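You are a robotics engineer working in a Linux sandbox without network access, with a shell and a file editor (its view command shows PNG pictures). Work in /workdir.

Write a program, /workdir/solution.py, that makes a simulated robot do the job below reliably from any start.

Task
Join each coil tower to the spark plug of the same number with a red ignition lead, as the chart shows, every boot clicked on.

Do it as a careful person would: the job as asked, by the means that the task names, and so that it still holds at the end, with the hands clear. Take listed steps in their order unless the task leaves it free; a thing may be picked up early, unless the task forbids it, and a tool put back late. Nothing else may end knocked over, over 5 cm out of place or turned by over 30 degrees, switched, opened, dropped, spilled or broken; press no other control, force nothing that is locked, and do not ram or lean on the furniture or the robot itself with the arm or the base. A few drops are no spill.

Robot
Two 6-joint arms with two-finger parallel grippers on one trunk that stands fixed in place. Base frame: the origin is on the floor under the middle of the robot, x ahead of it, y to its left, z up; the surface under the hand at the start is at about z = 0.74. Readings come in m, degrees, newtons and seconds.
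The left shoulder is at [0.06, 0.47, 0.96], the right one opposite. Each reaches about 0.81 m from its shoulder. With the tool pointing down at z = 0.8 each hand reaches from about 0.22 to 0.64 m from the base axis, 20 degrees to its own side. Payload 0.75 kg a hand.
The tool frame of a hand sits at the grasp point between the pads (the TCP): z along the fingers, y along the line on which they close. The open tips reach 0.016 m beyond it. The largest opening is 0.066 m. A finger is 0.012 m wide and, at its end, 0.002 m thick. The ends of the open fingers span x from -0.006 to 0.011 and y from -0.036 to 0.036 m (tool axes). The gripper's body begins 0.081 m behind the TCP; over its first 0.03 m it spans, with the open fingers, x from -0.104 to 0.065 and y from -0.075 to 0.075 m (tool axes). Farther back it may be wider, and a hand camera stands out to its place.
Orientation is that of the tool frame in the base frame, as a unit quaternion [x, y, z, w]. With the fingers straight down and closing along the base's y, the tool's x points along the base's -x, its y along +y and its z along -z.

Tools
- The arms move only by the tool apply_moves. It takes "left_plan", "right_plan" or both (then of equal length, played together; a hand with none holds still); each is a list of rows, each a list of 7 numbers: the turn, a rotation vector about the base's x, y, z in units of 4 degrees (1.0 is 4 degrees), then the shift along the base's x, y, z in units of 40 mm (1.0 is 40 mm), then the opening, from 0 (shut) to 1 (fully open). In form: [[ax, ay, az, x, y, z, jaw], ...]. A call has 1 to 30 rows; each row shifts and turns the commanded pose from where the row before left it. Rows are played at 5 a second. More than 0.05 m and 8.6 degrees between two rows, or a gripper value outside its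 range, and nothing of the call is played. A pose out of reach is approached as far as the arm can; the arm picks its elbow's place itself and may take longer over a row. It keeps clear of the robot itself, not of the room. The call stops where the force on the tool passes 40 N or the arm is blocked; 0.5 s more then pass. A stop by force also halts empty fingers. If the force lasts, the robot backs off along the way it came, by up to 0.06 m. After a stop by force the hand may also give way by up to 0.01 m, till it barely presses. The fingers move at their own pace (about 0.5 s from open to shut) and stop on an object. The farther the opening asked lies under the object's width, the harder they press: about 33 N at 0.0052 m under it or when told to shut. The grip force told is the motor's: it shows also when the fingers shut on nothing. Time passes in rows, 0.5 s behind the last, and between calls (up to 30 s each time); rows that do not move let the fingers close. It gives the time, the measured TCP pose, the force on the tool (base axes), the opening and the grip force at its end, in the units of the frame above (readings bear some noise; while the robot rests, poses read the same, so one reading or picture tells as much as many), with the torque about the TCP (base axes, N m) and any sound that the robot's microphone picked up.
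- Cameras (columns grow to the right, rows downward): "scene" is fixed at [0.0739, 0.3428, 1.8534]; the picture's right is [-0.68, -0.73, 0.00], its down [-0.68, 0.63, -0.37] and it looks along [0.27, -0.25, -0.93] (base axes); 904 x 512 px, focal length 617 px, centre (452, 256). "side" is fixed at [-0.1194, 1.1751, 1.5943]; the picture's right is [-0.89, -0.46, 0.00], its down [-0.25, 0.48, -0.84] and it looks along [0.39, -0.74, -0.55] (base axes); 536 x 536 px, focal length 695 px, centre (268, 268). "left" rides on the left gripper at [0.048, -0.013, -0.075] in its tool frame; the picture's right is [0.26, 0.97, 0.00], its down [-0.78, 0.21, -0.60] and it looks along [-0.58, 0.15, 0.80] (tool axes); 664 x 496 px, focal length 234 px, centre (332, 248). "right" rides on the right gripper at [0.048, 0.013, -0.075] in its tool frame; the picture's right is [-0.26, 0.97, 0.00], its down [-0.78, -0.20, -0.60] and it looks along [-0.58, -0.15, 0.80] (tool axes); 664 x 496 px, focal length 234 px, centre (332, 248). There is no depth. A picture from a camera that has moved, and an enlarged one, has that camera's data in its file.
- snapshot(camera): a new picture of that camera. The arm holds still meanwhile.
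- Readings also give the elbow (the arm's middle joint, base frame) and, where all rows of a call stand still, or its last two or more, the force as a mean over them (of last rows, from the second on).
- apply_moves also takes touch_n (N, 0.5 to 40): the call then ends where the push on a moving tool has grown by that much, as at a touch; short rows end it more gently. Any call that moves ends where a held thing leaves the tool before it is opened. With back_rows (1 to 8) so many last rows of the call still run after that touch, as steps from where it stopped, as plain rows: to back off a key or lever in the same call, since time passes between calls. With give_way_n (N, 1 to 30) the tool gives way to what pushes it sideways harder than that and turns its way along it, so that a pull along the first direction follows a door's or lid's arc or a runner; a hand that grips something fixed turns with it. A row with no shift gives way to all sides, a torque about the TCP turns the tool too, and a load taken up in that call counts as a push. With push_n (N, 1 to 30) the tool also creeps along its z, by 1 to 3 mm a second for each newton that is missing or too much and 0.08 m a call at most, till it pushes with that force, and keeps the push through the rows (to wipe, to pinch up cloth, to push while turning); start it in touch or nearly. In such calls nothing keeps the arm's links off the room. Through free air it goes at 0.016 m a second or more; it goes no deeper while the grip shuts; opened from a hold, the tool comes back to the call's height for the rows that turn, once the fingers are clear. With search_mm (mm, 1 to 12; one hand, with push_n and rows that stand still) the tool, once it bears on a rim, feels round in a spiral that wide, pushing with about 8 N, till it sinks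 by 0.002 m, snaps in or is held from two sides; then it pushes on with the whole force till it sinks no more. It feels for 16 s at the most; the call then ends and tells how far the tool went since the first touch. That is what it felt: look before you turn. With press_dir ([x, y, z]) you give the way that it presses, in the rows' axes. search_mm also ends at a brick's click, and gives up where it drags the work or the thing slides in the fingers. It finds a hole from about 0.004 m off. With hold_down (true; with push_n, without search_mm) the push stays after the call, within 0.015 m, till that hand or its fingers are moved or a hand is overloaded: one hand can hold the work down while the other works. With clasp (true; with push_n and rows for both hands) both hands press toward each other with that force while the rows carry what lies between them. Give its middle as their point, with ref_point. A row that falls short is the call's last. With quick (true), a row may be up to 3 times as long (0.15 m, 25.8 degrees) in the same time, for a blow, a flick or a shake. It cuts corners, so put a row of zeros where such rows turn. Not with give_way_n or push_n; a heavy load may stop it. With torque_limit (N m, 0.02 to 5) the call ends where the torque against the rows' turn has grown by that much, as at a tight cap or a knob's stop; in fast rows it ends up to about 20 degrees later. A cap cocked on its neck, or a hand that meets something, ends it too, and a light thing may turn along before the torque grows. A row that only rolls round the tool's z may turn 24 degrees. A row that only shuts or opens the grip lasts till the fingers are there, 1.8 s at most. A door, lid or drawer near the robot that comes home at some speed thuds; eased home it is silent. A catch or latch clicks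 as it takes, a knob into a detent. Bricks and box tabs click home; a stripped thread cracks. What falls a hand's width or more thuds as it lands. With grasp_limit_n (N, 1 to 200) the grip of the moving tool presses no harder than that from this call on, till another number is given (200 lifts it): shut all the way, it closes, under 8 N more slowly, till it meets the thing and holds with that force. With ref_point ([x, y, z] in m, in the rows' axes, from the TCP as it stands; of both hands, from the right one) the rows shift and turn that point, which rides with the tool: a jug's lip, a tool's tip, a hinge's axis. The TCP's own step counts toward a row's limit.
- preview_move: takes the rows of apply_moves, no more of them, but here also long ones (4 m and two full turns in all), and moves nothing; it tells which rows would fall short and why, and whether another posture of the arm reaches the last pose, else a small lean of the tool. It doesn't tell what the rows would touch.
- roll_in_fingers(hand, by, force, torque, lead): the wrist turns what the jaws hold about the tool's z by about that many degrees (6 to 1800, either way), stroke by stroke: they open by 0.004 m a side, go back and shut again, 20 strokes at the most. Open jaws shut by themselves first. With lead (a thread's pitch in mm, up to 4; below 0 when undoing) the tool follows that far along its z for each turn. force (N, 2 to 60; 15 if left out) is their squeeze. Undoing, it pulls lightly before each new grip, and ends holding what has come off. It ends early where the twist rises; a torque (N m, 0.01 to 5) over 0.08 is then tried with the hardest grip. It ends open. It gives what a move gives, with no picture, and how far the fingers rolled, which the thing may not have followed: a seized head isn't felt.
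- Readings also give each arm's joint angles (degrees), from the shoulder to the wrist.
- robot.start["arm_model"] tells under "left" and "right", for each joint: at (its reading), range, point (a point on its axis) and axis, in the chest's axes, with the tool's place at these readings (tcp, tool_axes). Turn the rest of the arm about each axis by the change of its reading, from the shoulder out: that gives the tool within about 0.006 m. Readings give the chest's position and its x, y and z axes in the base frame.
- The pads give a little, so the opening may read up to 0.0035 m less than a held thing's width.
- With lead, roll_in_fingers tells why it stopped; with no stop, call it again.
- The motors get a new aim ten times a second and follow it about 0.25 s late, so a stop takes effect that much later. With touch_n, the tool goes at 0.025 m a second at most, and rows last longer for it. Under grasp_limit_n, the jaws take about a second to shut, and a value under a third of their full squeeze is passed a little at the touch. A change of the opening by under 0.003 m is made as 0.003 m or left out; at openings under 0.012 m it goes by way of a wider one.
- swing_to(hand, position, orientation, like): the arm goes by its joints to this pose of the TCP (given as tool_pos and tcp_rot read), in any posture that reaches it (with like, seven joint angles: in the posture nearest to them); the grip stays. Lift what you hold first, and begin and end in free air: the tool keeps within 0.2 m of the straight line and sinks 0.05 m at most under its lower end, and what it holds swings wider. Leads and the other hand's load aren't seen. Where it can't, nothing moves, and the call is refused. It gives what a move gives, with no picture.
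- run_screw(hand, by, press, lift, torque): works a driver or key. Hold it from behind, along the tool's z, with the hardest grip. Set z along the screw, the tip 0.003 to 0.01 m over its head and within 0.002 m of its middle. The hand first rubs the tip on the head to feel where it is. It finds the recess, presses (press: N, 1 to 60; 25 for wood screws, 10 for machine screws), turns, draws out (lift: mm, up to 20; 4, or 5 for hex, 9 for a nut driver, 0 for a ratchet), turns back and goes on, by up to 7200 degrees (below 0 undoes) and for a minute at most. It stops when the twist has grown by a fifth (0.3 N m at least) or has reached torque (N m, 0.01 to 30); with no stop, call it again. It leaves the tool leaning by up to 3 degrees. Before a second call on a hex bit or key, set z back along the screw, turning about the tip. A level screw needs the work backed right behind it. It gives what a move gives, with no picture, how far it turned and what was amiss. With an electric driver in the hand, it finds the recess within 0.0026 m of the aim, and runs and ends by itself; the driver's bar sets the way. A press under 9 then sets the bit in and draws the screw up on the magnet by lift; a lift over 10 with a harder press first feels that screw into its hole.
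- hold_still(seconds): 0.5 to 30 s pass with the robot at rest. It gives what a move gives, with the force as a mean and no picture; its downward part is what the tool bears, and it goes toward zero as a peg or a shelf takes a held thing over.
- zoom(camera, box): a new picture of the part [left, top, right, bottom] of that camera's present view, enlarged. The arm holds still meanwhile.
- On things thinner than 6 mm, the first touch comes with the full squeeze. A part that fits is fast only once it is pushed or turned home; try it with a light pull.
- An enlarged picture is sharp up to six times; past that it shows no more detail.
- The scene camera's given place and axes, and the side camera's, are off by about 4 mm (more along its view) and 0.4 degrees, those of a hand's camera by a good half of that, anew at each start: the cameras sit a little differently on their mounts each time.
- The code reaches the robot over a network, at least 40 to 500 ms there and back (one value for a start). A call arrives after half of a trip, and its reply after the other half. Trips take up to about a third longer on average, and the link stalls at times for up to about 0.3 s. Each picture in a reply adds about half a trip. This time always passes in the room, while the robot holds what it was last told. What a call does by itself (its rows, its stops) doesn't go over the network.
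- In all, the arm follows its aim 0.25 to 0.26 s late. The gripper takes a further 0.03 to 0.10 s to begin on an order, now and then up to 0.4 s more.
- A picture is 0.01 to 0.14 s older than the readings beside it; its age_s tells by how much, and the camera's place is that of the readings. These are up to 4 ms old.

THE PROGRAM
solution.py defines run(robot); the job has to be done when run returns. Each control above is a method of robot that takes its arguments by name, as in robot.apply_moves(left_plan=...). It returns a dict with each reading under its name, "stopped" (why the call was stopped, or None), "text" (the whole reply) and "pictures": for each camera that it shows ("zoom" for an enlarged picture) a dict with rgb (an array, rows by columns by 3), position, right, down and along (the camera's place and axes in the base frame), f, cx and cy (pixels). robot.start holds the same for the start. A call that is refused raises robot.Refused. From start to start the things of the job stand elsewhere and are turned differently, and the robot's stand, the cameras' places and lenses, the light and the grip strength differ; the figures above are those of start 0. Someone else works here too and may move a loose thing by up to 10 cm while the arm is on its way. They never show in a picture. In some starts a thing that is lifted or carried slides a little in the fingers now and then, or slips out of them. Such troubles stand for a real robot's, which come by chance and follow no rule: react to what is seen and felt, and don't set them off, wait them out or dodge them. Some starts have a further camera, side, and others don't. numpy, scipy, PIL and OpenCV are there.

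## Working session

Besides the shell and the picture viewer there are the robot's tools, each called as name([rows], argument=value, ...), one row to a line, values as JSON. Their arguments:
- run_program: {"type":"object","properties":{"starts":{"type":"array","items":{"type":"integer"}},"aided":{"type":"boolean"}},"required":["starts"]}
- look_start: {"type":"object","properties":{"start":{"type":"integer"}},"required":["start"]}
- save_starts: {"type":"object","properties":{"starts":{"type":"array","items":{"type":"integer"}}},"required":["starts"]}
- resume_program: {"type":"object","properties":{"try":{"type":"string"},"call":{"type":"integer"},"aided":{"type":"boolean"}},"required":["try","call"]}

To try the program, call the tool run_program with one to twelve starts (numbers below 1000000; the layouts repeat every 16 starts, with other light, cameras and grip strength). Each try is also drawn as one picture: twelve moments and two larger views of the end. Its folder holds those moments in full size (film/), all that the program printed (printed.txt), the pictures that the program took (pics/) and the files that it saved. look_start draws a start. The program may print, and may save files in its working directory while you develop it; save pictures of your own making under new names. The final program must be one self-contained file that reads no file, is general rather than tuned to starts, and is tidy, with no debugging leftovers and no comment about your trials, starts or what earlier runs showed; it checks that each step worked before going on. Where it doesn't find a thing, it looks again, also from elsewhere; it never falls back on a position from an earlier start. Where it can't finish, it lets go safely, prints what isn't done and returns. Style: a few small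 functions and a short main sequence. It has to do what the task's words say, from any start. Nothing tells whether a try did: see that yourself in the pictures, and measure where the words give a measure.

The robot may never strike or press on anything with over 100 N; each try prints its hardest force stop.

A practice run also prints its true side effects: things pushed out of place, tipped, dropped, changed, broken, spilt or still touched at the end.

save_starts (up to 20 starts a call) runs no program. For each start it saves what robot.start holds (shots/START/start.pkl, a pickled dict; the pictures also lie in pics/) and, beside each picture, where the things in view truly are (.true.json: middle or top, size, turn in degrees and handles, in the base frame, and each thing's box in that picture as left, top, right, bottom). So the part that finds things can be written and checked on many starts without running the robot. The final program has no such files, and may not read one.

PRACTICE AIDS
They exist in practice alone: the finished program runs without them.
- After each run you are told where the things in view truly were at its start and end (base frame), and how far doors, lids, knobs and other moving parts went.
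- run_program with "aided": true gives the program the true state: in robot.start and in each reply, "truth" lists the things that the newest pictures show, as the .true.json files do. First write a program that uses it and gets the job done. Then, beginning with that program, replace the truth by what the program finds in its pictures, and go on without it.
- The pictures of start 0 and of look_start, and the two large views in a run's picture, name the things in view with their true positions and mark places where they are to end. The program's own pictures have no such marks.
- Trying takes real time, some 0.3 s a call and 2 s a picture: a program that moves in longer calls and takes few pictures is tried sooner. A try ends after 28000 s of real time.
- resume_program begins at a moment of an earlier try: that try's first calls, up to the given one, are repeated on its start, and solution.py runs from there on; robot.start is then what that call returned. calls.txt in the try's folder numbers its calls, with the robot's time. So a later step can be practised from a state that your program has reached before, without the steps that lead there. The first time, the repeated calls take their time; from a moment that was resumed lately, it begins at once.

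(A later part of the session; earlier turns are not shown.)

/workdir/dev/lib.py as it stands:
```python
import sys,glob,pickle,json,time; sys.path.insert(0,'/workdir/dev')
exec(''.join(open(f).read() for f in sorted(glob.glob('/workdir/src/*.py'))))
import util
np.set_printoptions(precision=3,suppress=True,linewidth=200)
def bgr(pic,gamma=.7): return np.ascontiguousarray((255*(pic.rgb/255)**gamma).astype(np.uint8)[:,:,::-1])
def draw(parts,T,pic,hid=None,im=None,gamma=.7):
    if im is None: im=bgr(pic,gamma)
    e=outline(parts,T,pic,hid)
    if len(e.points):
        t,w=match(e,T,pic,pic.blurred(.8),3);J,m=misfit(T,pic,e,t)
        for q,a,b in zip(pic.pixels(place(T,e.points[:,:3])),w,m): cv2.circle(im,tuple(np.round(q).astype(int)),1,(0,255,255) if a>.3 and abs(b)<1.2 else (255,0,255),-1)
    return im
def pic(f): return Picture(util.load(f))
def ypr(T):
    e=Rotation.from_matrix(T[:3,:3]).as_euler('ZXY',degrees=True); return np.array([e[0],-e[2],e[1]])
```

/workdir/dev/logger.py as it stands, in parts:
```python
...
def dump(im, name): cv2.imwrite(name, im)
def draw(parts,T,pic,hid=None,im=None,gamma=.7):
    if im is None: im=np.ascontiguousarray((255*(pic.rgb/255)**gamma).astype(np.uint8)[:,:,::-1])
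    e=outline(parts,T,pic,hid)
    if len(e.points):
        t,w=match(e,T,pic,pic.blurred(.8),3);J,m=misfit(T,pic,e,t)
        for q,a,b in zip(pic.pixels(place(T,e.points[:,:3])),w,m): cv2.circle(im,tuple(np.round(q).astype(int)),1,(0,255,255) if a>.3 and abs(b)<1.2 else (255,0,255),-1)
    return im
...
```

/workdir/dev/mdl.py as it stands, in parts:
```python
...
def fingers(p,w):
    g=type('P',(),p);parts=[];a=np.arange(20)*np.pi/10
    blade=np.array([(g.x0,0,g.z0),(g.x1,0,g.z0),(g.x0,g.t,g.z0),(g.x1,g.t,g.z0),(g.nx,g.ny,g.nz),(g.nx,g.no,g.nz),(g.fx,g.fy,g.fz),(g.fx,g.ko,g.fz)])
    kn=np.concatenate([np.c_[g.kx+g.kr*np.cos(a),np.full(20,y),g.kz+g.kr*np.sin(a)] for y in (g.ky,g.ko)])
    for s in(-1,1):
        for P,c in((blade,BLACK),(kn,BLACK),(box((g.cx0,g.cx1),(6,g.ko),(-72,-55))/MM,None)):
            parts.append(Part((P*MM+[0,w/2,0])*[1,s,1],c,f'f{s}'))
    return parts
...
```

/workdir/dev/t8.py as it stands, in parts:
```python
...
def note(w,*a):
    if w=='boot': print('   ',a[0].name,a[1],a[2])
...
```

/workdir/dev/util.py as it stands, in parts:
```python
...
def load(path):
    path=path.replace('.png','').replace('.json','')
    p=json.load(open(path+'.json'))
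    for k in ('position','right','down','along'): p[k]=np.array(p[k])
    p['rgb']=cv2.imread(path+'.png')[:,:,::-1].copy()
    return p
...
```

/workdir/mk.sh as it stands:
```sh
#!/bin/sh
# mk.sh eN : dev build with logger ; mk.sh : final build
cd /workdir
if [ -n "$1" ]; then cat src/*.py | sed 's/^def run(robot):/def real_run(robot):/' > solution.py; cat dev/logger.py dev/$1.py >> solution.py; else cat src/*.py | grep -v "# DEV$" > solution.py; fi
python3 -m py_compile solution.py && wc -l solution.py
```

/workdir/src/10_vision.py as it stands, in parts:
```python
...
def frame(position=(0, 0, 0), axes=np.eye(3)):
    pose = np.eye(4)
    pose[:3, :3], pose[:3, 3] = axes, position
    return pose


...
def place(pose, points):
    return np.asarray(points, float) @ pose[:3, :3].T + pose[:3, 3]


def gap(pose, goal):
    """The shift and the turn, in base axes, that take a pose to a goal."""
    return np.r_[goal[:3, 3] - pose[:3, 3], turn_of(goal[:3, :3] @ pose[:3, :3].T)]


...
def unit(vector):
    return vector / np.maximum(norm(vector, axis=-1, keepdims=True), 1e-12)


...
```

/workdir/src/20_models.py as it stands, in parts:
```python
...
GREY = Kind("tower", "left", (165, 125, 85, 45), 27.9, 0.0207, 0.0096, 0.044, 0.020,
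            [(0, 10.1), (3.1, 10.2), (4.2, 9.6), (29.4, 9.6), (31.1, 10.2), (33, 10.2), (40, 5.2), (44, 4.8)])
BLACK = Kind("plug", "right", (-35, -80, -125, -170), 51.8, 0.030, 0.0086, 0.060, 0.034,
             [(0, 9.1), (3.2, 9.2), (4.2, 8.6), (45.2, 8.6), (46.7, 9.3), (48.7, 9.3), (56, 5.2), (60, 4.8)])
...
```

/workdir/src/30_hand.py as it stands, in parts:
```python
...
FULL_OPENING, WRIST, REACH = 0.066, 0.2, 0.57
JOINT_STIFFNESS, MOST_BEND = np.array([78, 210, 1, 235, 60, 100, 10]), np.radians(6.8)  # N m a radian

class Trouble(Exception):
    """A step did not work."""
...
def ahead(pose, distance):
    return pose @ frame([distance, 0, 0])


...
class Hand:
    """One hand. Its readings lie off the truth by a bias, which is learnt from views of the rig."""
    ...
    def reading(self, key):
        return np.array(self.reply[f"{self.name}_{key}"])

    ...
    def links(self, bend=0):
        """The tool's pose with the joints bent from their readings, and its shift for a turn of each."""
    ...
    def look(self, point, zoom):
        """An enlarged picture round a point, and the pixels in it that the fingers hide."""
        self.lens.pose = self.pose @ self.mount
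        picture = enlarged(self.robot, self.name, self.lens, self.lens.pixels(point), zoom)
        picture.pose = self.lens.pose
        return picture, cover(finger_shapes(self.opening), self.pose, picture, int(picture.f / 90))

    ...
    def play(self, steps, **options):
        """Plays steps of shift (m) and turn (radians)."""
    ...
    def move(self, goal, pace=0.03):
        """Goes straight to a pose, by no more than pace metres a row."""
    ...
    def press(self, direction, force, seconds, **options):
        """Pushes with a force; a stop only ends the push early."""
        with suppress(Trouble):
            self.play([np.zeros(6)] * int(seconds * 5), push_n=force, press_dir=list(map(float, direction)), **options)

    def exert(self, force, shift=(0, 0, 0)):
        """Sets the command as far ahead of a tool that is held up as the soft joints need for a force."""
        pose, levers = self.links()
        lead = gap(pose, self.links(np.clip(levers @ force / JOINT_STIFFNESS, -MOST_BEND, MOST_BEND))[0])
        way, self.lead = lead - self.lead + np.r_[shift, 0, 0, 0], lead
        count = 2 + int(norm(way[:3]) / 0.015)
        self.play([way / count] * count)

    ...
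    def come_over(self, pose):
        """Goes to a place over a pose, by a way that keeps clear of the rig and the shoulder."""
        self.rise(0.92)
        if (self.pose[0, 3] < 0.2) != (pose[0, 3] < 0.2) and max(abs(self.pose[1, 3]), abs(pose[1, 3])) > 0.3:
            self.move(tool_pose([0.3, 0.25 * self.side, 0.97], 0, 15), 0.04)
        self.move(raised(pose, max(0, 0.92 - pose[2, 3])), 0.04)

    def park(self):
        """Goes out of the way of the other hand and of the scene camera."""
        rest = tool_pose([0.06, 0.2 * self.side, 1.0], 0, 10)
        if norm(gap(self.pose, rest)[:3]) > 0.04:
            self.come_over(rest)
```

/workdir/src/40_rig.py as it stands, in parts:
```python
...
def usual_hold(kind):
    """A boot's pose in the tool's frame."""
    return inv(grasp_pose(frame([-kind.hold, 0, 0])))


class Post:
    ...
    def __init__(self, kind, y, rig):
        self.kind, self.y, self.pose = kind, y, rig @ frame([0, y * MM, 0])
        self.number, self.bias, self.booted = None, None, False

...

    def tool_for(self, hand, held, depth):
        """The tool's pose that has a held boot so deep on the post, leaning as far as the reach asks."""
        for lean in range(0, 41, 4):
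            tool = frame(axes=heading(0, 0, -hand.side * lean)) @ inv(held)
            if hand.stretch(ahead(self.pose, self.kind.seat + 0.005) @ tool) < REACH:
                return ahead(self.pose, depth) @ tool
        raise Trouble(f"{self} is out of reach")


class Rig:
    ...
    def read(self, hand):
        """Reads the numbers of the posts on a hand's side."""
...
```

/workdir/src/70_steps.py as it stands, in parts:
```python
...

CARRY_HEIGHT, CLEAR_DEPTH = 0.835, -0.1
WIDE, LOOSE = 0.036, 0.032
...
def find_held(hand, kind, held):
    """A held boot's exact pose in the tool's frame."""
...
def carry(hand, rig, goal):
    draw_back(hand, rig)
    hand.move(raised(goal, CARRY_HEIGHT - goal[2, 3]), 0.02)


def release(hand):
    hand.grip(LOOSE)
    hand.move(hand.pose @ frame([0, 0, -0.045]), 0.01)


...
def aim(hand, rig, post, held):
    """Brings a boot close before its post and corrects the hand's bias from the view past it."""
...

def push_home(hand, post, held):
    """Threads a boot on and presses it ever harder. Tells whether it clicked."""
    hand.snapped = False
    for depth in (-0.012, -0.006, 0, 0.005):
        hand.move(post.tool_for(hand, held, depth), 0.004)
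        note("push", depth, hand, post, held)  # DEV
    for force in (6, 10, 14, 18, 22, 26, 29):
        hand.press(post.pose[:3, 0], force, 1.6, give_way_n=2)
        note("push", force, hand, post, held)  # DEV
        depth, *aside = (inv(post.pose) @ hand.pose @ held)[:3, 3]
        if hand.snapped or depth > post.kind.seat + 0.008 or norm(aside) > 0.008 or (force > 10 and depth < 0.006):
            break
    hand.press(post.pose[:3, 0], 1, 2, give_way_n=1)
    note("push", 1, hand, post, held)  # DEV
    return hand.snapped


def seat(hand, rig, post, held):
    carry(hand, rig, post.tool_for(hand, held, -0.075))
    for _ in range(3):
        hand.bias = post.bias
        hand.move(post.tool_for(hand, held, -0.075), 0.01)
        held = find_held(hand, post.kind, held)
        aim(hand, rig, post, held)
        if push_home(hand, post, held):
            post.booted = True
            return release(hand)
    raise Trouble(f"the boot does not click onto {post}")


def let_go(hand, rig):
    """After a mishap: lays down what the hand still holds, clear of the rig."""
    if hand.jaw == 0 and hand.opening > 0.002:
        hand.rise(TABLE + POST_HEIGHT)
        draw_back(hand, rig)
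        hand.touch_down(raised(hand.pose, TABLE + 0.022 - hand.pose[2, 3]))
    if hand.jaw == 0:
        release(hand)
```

View /workdir/runs/017_start21/film.png

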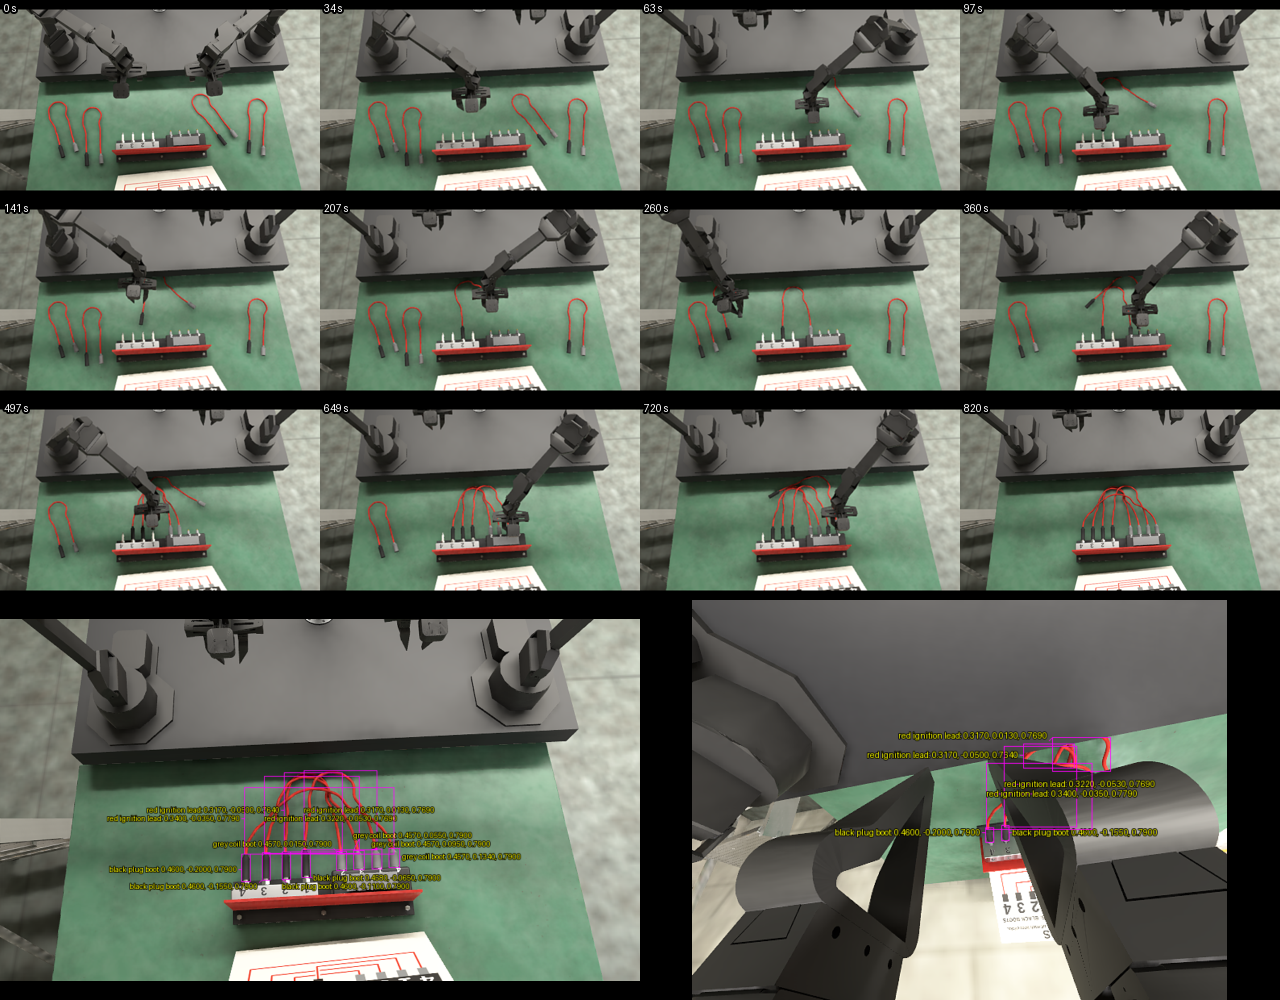

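```bash
cd /workdir && python3 - <<'E'
p='src/70_steps.py'; s=open(p).read()
a=s.index('def push_home'); b=s.index('def let_go')
s=s[:a]+'''def push_home(hand, post, held):
    """Presses a boot along its post ever harder, till it has clicked, has missed the post or slides in the fingers."""
    axis, depths = post.pose[:3, 0], [post.depth(hand.pose @ held)] * 2
    hand.snapped = False
    with suppress(Trouble):
        for force in range(2, 46, 2):
            last = hand.snapped
            hand.exert((force - 2 * last) * axis, (depths[-1] - depths[-2]) * axis)
            note("push", force, hand, post, held)  # DEV
            depths.append(post.depth(hand.pose @ held))
            missed, slid = force >= 10 and depths[-1] < THREADED, depths[-1] > post.kind.seat + 0.01
            if last or missed or slid or norm(hand.reading("force")) > 36:
                break
    post.booted = hand.snapped or post.depth(hand.pose @ held) > THREADED
    hand.exert(0 * axis)
    note("push", 0, hand, post, held)  # DEV
    post.clicked = hand.snapped


def seat(hand, rig, post, held):
    carry(hand, rig, post.tool_for(hand, held, -0.075))
    for _ in range(3):
        hand.bias = post.bias
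        hand.move(post.tool_for(hand, held, -0.075), 0.01)
        held = find_held(hand, post.kind, held)
        aim(hand, rig, post, held)
        for depth in (-0.012, -0.006, 0, 0.005):
            hand.move(post.tool_for(hand, held, depth), 0.004)
        push_home(hand, post, held)
        if post.booted:
            return release(hand)
    raise Trouble(f"the boot does not go onto {post}")


def press_on(hand, post):
    """Takes a boot that has stuck on its post by the tail, where it cannot slide, and presses it home."""
    held = ahead(usual_hold(post.kind), post.kind.length - post.kind.hold)
    tool = post.tool_for(hand, held, post.kind.seat - 0.007)
    hand.bias, hand.jaw = post.bias, LOOSE / FULL_OPENING
    hand.come_over(tool @ frame([0, 0, -0.045]))
    for gap_above in (0.045, 0.01, 0):
        hand.move(tool @ frame([0, 0, -gap_above]), 0.01)
    hand.grip(0)
    if hand.opening > 0.002:
        push_home(hand, post, held)
    release(hand)


'''+s[b:]
s=s.replace('CARRY_HEIGHT, CLEAR_DEPTH = 0.835, -0.1','CARRY_HEIGHT, CLEAR_DEPTH, THREADED = 0.835, -0.1, 0.0065')
open(p,'w').write(s)
p='src/40_rig.py'; s=open(p).read()
s=s.replace('self.number, self.bias, self.booted = None, None, False','self.number, self.bias, self.booted, self.clicked = None, None, False, False')
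s=s.replace('''    def tool_for(self''','''    def depth(self, pose):
        return place(inv(self.pose), pose[:3, 3])[0]

    def tool_for(self''')
open(p,'w').write(s)
E
sed -i 's/np.radians(6.8)/np.radians(6.7)/' src/30_hand.py
cat > dev/e14.py <<'E'
exec(open('/workdir/dev/full.py').read())
def experiment(robot):
    s = 16 if robot.start['right_grasp_force'] > 10 else 21
    rp, ps, kn, held, n, mount = pickle.load(open(f'/workdir/runs/018_start{s}/state.pkl', 'rb'))
    kind = BLACK if kn == 'plug' else GREY
    robot.start['arm_model'] = pickle.load(open(f'/workdir/runs/018_start{s}/log.pkl', 'rb'))[1]['arm_model']
    robot.start['pictures'] = robot.snapshot(camera=kind.hand)['pictures']
    Hand.find_mount = lambda self: mount; Rig.find = staticmethod(lambda r: rp)
    hand = Hand(robot, kind.hand); hand.jaw = 0; rig = Rig(robot); y, nb, b = ps[0]
    post = [p for p in rig.posts if p.y == y][0]; post.number, post.bias = nb, b; hand.bias = b
    pose, lev = hand.links(); hand.lead = gap(pose, hand.links(lev @ (12 * post.pose[:3, 0]) / JOINT_STIFFNESS)[0])
    hand.exert(np.zeros(3)); release(hand); hand.park()
    g = hand.grip
    def grip(o):
        g(o)
        if o == 0: dump(draw([], np.eye(4), hand.look(post.pose[:3, 3], 1.5)[0]), 'd_tail.jpg'); robot.zoom(camera='scene', box=[380, 160, 620, 300])
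    hand.grip = grip
    press_on(hand, post)
E
./mk.sh e14
```

```text
1090 solution.py
```

resume_program(try="020_start16", call=42, aided=true)

```text
start 16: the program ran to its end; ended at 91 s after 28 calls; force stops 0; side effects: none; picture: runs/023_start16/film.png
truly, at the start (base frame, m): red ignition lead middle [0.447, 0.582, 0.746]; grey coil boot middle [0.584, 0.53, 0.751], turned 82.0 degrees; black plug boot middle [0.591, 0.567, 0.75], turned 73.0 degrees; red ignition lead middle [0.476, 0.415, 0.744]; grey coil boot middle [0.62, 0.372, 0.75], turned -119.0 degrees; black plug boot middle [0.585, 0.318, 0.749], turned -119.0 degrees; red ignition lead middle [0.316, -0.101, 0.746]; grey coil boot middle [0.472, -0.12, 0.75], turned -109.0 degrees; black plug boot middle [0.423, -0.202, 0.75], turned -118.0 degrees; red ignition lead middle [0.422, -0.192, 0.744]; grey coil boot middle [0.572, -0.174, 0.75], turned -96.0 degrees; black plug boot middle [0.559, -0.237, 0.749], turned -94.0 degrees
truly, at the end (base frame, m): red ignition lead middle [0.447, 0.582, 0.746]; grey coil boot middle [0.584, 0.53, 0.751], turned 82.0 degrees; black plug boot middle [0.591, 0.567, 0.75], turned 73.0 degrees; red ignition lead middle [0.476, 0.415, 0.744]; grey coil boot middle [0.62, 0.372, 0.75], turned -119.0 degrees; black plug boot middle [0.585, 0.318, 0.749], turned -119.0 degrees; red ignition lead middle [0.365, 0.061, 0.754]; grey coil boot middle [0.431, -0.06, 0.751], turned -160.0 degrees; black plug boot middle [0.503, 0.036, 0.79], turned -91.0 degrees; red ignition lead middle [0.422, -0.192, 0.744]; grey coil boot middle [0.572, -0.174, 0.751], turned -96.0 degrees; black plug boot middle [0.559, -0.237,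 0.749], turned -94.0 degrees; ignition lead chart middle [0.78, 0.059, 0.873], turned -86.0 degrees
  push 14 2 [18.4  3.8 -3.5] [ 0.4 -0.2 19.5] [-5.7 -2.3  1.6] 0.0115 
  push 15 4 [18.6  4.  -3.5] [ 0.3 -0.2 19.6] [-7.3 -2.2  3.6] 0.0115 
  push 16 6 [18.7  3.9 -3.8] [ 0.1 -0.3 19.8] [-10.3  -3.7   1.2] 0.0115 
  push 17 8 [18.7  4.1 -3.9] [ 0.2 -0.2 19.8] [-15.3  -6.6   1.7] 0.0115 
  push 18 10 [18.9  4.  -3.9] [ 0.3 -0.2 19.7] [-12.5   0.3   0.7] 0.0115 
  push 19 12 [19.1  3.9 -3.8] [ 0.3 -0.2 19.7] [-16.7  -5.5   1.5] 0.0115 
  push 20 14 [19.4  3.9 -3.6] [ 0.3 -0.1 19.8] [-15.6  -2.2   1.5] 0.0115 
  push 21 16 [19.9  3.7 -3.6] [ 0.4  0.  19.8] [-20.6  -6.8   1.8] 0.0115 
  push 22 18 [20.4  3.9 -3.8] [ 0.7 -0.1 19.6] [-26.   -9.6   2.7] 0.0115 
  push 23 20 [20.6  4.  -3.7] [ 0.4 -0.1 19.5] [-28.1 -13.1   1.5] 0.0115 
  push 24 22 [21.1  4.  -3.6] [ 0.  -0.3 19.6] [-26.3  -9.5   2.8] 0.0113 
  push 25 24 [21.5  4.1 -3.6] [ 0.1 -0.3 19.5] [-32.  -17.    2.6] 0.0115 
  push 26 0 [21.3  4.  -3.7] [ 0.3 -0.2 19.5] [-8.1 -6.8  5.1] 0.0113
```

resume_program(try="021_start21", call=44, aided=true)

```text
start 21: the program ran to its end; ended at 97 s after 27 calls; force stops 0; side effects: none; picture: runs/024_start21/film.png
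truly, at the start (base frame, m): red ignition lead middle [0.413, 0.435, 0.744]; grey coil boot middle [0.564, 0.432, 0.75], turned -103.0 degrees; black plug boot middle [0.542, 0.371, 0.749], turned -103.0 degrees; red ignition lead middle [0.366, 0.206, 0.744]; grey coil boot middle [0.477, 0.309, 0.75], turned -59.0 degrees; black plug boot middle [0.503, 0.25, 0.749], turned -59.0 degrees; red ignition lead middle [0.416, -0.349, 0.744]; grey coil boot middle [0.56, -0.304, 0.75], turned -84.0 degrees; black plug boot middle [0.559, -0.368, 0.749], turned -84.0 degrees; red ignition lead middle [0.374, -0.503, 0.744]; grey coil boot middle [0.502, -0.423, 0.75], turned -69.0 degrees; black plug boot middle [0.517, -0.485, 0.749], turned -69.0 degrees
truly, at the end (base frame, m): red ignition lead middle [0.413, 0.435, 0.744]; grey coil boot middle [0.564, 0.432, 0.75], turned -103.0 degrees; black plug boot middle [0.542, 0.371, 0.749], turned -103.0 degrees; red ignition lead middle [0.312, -0.002, 0.755]; grey coil boot middle [0.457, 0.015, 0.79], turned -91.0 degrees; black plug boot middle [0.337, 0.133, 0.75], turned -6.0 degrees; red ignition lead middle [0.416, -0.349, 0.744]; grey coil boot middle [0.56, -0.304, 0.75], turned -84.0 degrees; black plug boot middle [0.559, -0.368, 0.749], turned -84.0 degrees; red ignition lead middle [0.374, -0.503, 0.744]; grey coil boot middle [0.502, -0.423, 0.75], turned -69.0 degrees; black plug boot middle [0.517, -0.485, 0.749], turned -69.0 degrees; ignition lead chart middle [0.724, -0.014, 0.873], turned -87.0 degrees
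  push 14 2 [ 8.7  0.6 -3.6] [-0.1 -0.6  0.5] [-6.4  4.6  1.1] 0.0053 
  push 15 4 [ 8.8  0.7 -3.6] [-0.1 -0.8  0.7] [-10.6   7.1   1.4] 0.0053 
  push 16 6 [ 8.8  0.  -3.7] [-0.1 -0.9  0.5] [-8.3  1.5  1.2] 0.0053 
  push 17 8 [ 8.8  0.1 -3.7] [-0.1 -0.9  0.4] [-10.3   2.7   1.1] 0.0053 
  push 18 10 [ 8.9  0.2 -3.5] [ 0.1 -0.7  0.4] [-12.8  -0.7   1.2] 0.0053 
  push 19 12 [ 9.1  0.4 -3.5] [ 0.4 -0.8  0.3] [-14.5   0.2   1.4] 0.0053 
  push 20 14 [ 9.3  0.3 -3.6] [ 0.1 -0.7  0.4] [-17.4   3.5   1.1] 0.0053 
  push 21 16 [ 9.8  0.6 -4.3] [-0.  -0.8  0.6] [-22.2   8.3   1.6] 0.0053 
  push 22 18 [12.1  0.6 -3.5] [-0.1 -0.6  0.5] [-21.2   6.2   0.1] 0.0053 
  push 23 20 [13.8  0.5 -3.7] [-0.1 -0.8  0.5] [-25.1   5.6   1.7] 0.0053 snap
  push 24 22 [13.8  0.5 -3.7] [-0.1 -0.8  0.5] [-25.    4.9   2.8] 0.0053 
  push 25 0 [13.6  0.9 -3.8] [ 0.1 -0.6  0.6] [-4.4  0.2  1.5] 0.0053
```

```bash
cd /workdir && cat dev/calls.py; python3 dev/calls.py 023_start16 7 15; python3 dev/calls.py 024_start21 7 15; ls runs/023_start16 runs/023_start16/pics; python3 - <<'E'
import cv2,glob,numpy as np
ims=[cv2.resize(cv2.imread(f),(600,420)) for r in ('023_start16','024_start21') for f in sorted(glob.glob(f'/workdir/runs/{r}/pics/*zoom*.png'))]
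cv2.imwrite('/workdir/pics/m.png',np.vstack([np.hstack(ims[:2]),np.hstack(ims[2:4])]))
E
```

```text
exec(open('/workdir/dev/lib.py').read())
run=glob.glob(f'/workdir/runs/{sys.argv[1]}*')[0]; log,st=pickle.load(open(run+'/log.pkl','rb'))
for i in range(int(sys.argv[2]),min(len(log),int(sys.argv[3]))+1):
    n,kw,r=log[i-1]
    if n!='apply_moves': print(i,n); continue
    h='left' if 'left_plan' in kw else 'right'; T=frame(r[h+'_tool_pos'],Rotation.from_quat(r[h+'_tcp_rot']).as_matrix())
    print(i,h[0],r['time_s'],len(kw[h+'_plan']),T[:3,3],ypr(T@DOWN).round(),'w',r[h+'_gripper_width'],'F',r[h+'_force'],kw.get('push_n',''),r['stopped'] or '',r.get('heard') or '')
7 r 67.2 12 [0.454 0.008 0.912] [-6. 17. 22.] w 0.0317 F [-4.9, -6.4, -0.4]   
8 r 69.4 8 [0.461 0.013 0.845] [-6. 19. 22.] w 0.0317 F [0.3, 0.7, 1.8]   
9 r 71.0 5 [0.466 0.021 0.802] [-6. 18. 22.] w 0.0317 F [-4.8, -7.1, 1.0]   
10 r 72.1 2 [0.474 0.028 0.798] [-5. 19. 22.] w 0.0317 F [-5.6, -7.2, 0.2]   
11 r 73.2 1 [0.47  0.03  0.795] [-5. 19. 22.] w 0.0115 F [-8.2, -8.0, 0.3]   
12 zoom
13 zoom
14 r 74.5 2 [0.47  0.03  0.796] [-5. 19. 22.] w 0.0115 F [-5.7, -2.3, 1.6]   
15 r 75.7 2 [0.471 0.03  0.796] [-5. 19. 22.] w 0.0115 F [-7.3, -2.2, 3.6]   
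7 l 73.5 11 [0.407 0.019 0.913] [-5. 21.  3.] w 0.0315 F [-3.9, 7.1, 0.7]   
8 l 76.0 8 [0.415 0.012 0.847] [-5. 23.  3.] w 0.0315 F [0.0, -0.1, 2.3]   
9 l 77.6 5 [0.423 0.016 0.806] [-5. 23.  3.] w 0.0315 F [-0.4, 0.2, 1.6]   
10 l 78.7 2 [0.429 0.021 0.796] [-4. 22.  4.] w 0.0315 F [-3.3, 6.5, 1.1]   
11 l 79.8 1 [0.425 0.017 0.795] [-5. 22.  4.] w 0.0053 F [-4.3, 5.7, 0.4]   
12 zoom
13 zoom
14 l 81.4 2 [0.425 0.017 0.795] [-5. 22.  4.] w 0.0053 F [-6.4, 4.6, 1.1]   
15 l 82.4 2 [0.425 0.017 0.796] [-5. 22.  4.] w 0.0053 F [-10.6, 7.1, 1.4]   
runs/023_start16:
calls.txt
d_tail.jpg
film
film.png
log.pkl
pics
printed.txt
solution.py

runs/023_start16/pics:
054_right.json
054_right.png
068_zoom.json
068_zoom.png
069_zoom.json
069_zoom.png
```

View /workdir/pics/m.png

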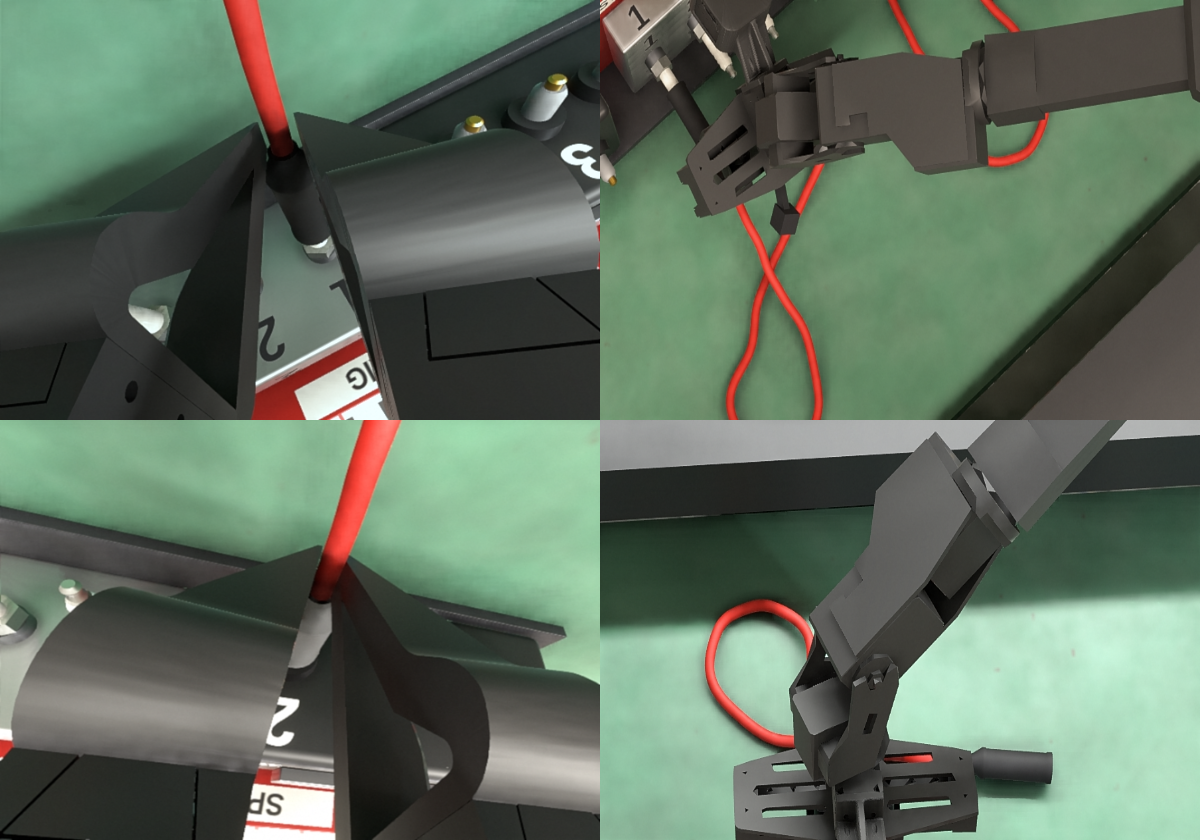

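```bash
cd /workdir && cat > dev/e13.py <<'E'
exec(open('/workdir/dev/full.py').read())
def experiment(robot):
    s = 16
    rp, ps, kn, held, n, mount = pickle.load(open(f'/workdir/runs/018_start{s}/state.pkl', 'rb'))
    kind = BLACK
    robot.start['arm_model'] = pickle.load(open(f'/workdir/runs/018_start{s}/log.pkl', 'rb'))[1]['arm_model']
    robot.start['pictures'] = robot.snapshot(camera=kind.hand)['pictures']
    Hand.find_mount = lambda self: mount
    hand = Hand(robot, kind.hand); hand.jaw = 0
    def sh(t): print(t, hand.reply['time_s'], hand.pose[:3, 3], hand.reading('force'), 'tang', round(hand.reading('force') @ d, 1), hand.reading('moment'))
    lev = hand.links()[1][0]; d = unit(lev) * np.sign(lev[0])
    for rep in range(2):
        if rep == 0: hand.exert(np.array([17., 0, 0])); sh('exert')
        for f in (12, 14, 16, 18, 20, 22):
            hand.press(d, f, 2); sh(f)
        try: hand.play([np.zeros(6)] * 3); sh('still'); hand.play([np.r_[-d * .002, 0, 0, 0]] * 2); sh('move')
        except Trouble: sh('stop')
        hand.press(d, 1, 4); sh('ease')
E
./mk.sh e13
```

```text
1090 solution.py
```

resume_program(try="020_start16", call=52, aided=true)

```text
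start 16: the program ran to its end; ended at 110 s after 20 calls; force stops 0; side effects: ht lead3 boot is still touched; picture: runs/025_start16/film.png
truly, at the start (base frame, m): red ignition lead middle [0.447, 0.582, 0.746]; grey coil boot middle [0.584, 0.53, 0.751], turned 82.0 degrees; black plug boot middle [0.591, 0.567, 0.75], turned 73.0 degrees; red ignition lead middle [0.476, 0.415, 0.744]; grey coil boot middle [0.62, 0.372, 0.75], turned -119.0 degrees; black plug boot middle [0.585, 0.318, 0.749], turned -119.0 degrees; red ignition lead middle [0.316, -0.101, 0.746]; grey coil boot middle [0.472, -0.12, 0.75], turned -109.0 degrees; black plug boot middle [0.423, -0.202, 0.75], turned -118.0 degrees; red ignition lead middle [0.422, -0.192, 0.744]; grey coil boot middle [0.572, -0.174, 0.75], turned -96.0 degrees; black plug boot middle [0.559, -0.237, 0.749], turned -94.0 degrees
truly, at the end (base frame, m): red ignition lead middle [0.447, 0.582, 0.746]; grey coil boot middle [0.584, 0.53, 0.751], turned 82.0 degrees; black plug boot middle [0.591, 0.567, 0.75], turned 73.0 degrees; red ignition lead middle [0.476, 0.415, 0.744]; grey coil boot middle [0.62, 0.372, 0.75], turned -119.0 degrees; black plug boot middle [0.585, 0.318, 0.749], turned -119.0 degrees; red ignition lead middle [0.374, 0.058, 0.756]; grey coil boot middle [0.437, -0.065, 0.751], turned -162.0 degrees; black plug boot middle [0.51, 0.034, 0.79], turned -87.0 degrees; red ignition lead middle [0.422, -0.192, 0.744]; grey coil boot middle [0.572, -0.174, 0.751], turned -96.0 degrees; black plug boot middle [0.559, -0.237, 0.749], turned -94.0 degrees; ignition lead chart middle [0.78, 0.059, 0.873], turned -86.0 degrees
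exert 68.4 [0.5092 0.0281 0.7968] [-27.2 -11.1   3.8] tang -12.8 [ 0.1  -0.09  0.  ]
12 71.0 [0.5092 0.0281 0.7968] [-25.6  -8.5   2.4] tang -13.3 [ 0.05 -0.02 -0.06]
14 73.6 [0.5093 0.0281 0.7968] [-26.2  -8.4   3.1] tang -13.9 [-0.02  0.15  0.03]
STOP 5 stopped in row 9 (right hand): the arm was blocked; the commanded pose is now the measured one
16 75.9 [0.5091 0.0281 0.7969] [-4.8 -4.1  4.3] tang -0.8 [ 0.02 -0.1  -0.06]
18 78.6 [0.5097 0.0269 0.7971] [-18.7  -5.8   3.3] tang -10.0 [ 0.07 -0.04 -0.19]
STOP 7 stopped in row 10 (right hand): the arm was blocked; the commanded pose is now the measured one
20 81.5 [0.5104 0.0276 0.7975] [-3.6 -4.2  3. ] tang 0.1 [ 0.07  0.   -0.21]
22 84.1 [0.5112 0.0277 0.798 ] [-16.7  -2.3   1.3] tang -10.9 [-0.03  0.08 -0.5 ]
still 85.3 [0.5112 0.0277 0.798 ] [-16.7  -2.3   2.4] tang -10.9 [ 0.07  0.11 -0.43]
move 86.4 [0.5112 0.0277 0.798 ] [-12.8   0.6   2.2] tang -9.9 [-0.02  0.25 -0.32]
ease 91.0 [0.5112 0.0277 0.798 ] [-8.3  3.4  1.1] tang -8.4 [-0.01  0.37 -0.23]
12 93.6 [0.5117 0.0279 0.798 ] [-21.8  -3.8   4. ] tang -13.7 [ 0.03  0.11 -0.49]
14 96.2 [0.5121 0.0282 0.7981] [-26.4  -6.3   5. ] tang -15.4 [ 0.03  0.12 -0.42]
STOP 14 stopped in row 5 (right hand): the arm was blocked; the commanded pose is now the measured one
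16 97.7 [0.5118 0.0281 0.7984] [-4.4 -5.   0.9] tang 0.1 [ 0.01  0.04 -0.22]
18 100.3 [0.5126 0.0282 0.7987] [-18.6  -3.5   2. ] tang -11.5 [ 0.02  0.18 -0.63]
STOP 16 stopped in row 10 (right hand): the arm was blocked; the commanded pose is now the measured one
20 102.9 [0.5134 0.0289 0.7984] [5.7 3.7 4.5] tang 1.8 [-0.06  0.22 -0.21]
22 105.5 [0.5139 0.029  0.7988] [-14.9   1.6  -1.7] tang -12.1 [-0.06  0.21 -0.76]
still 106.8 [0.5139 0.029  0.7988] [-14.3   1.4  -1.2] tang -11.6 [ 0.    0.27 -0.73]
move 107.8 [0.5139 0.029  0.7987] [-14.   -0.8  -1.3] tang -9.9 [ 0.08  0.31 -0.65]
ease 110.4 [0.5139 0.029  0.7988] [-15.6   1.4  -1.1] tang -12.5 [-0.02  0.24 -0.78]
```

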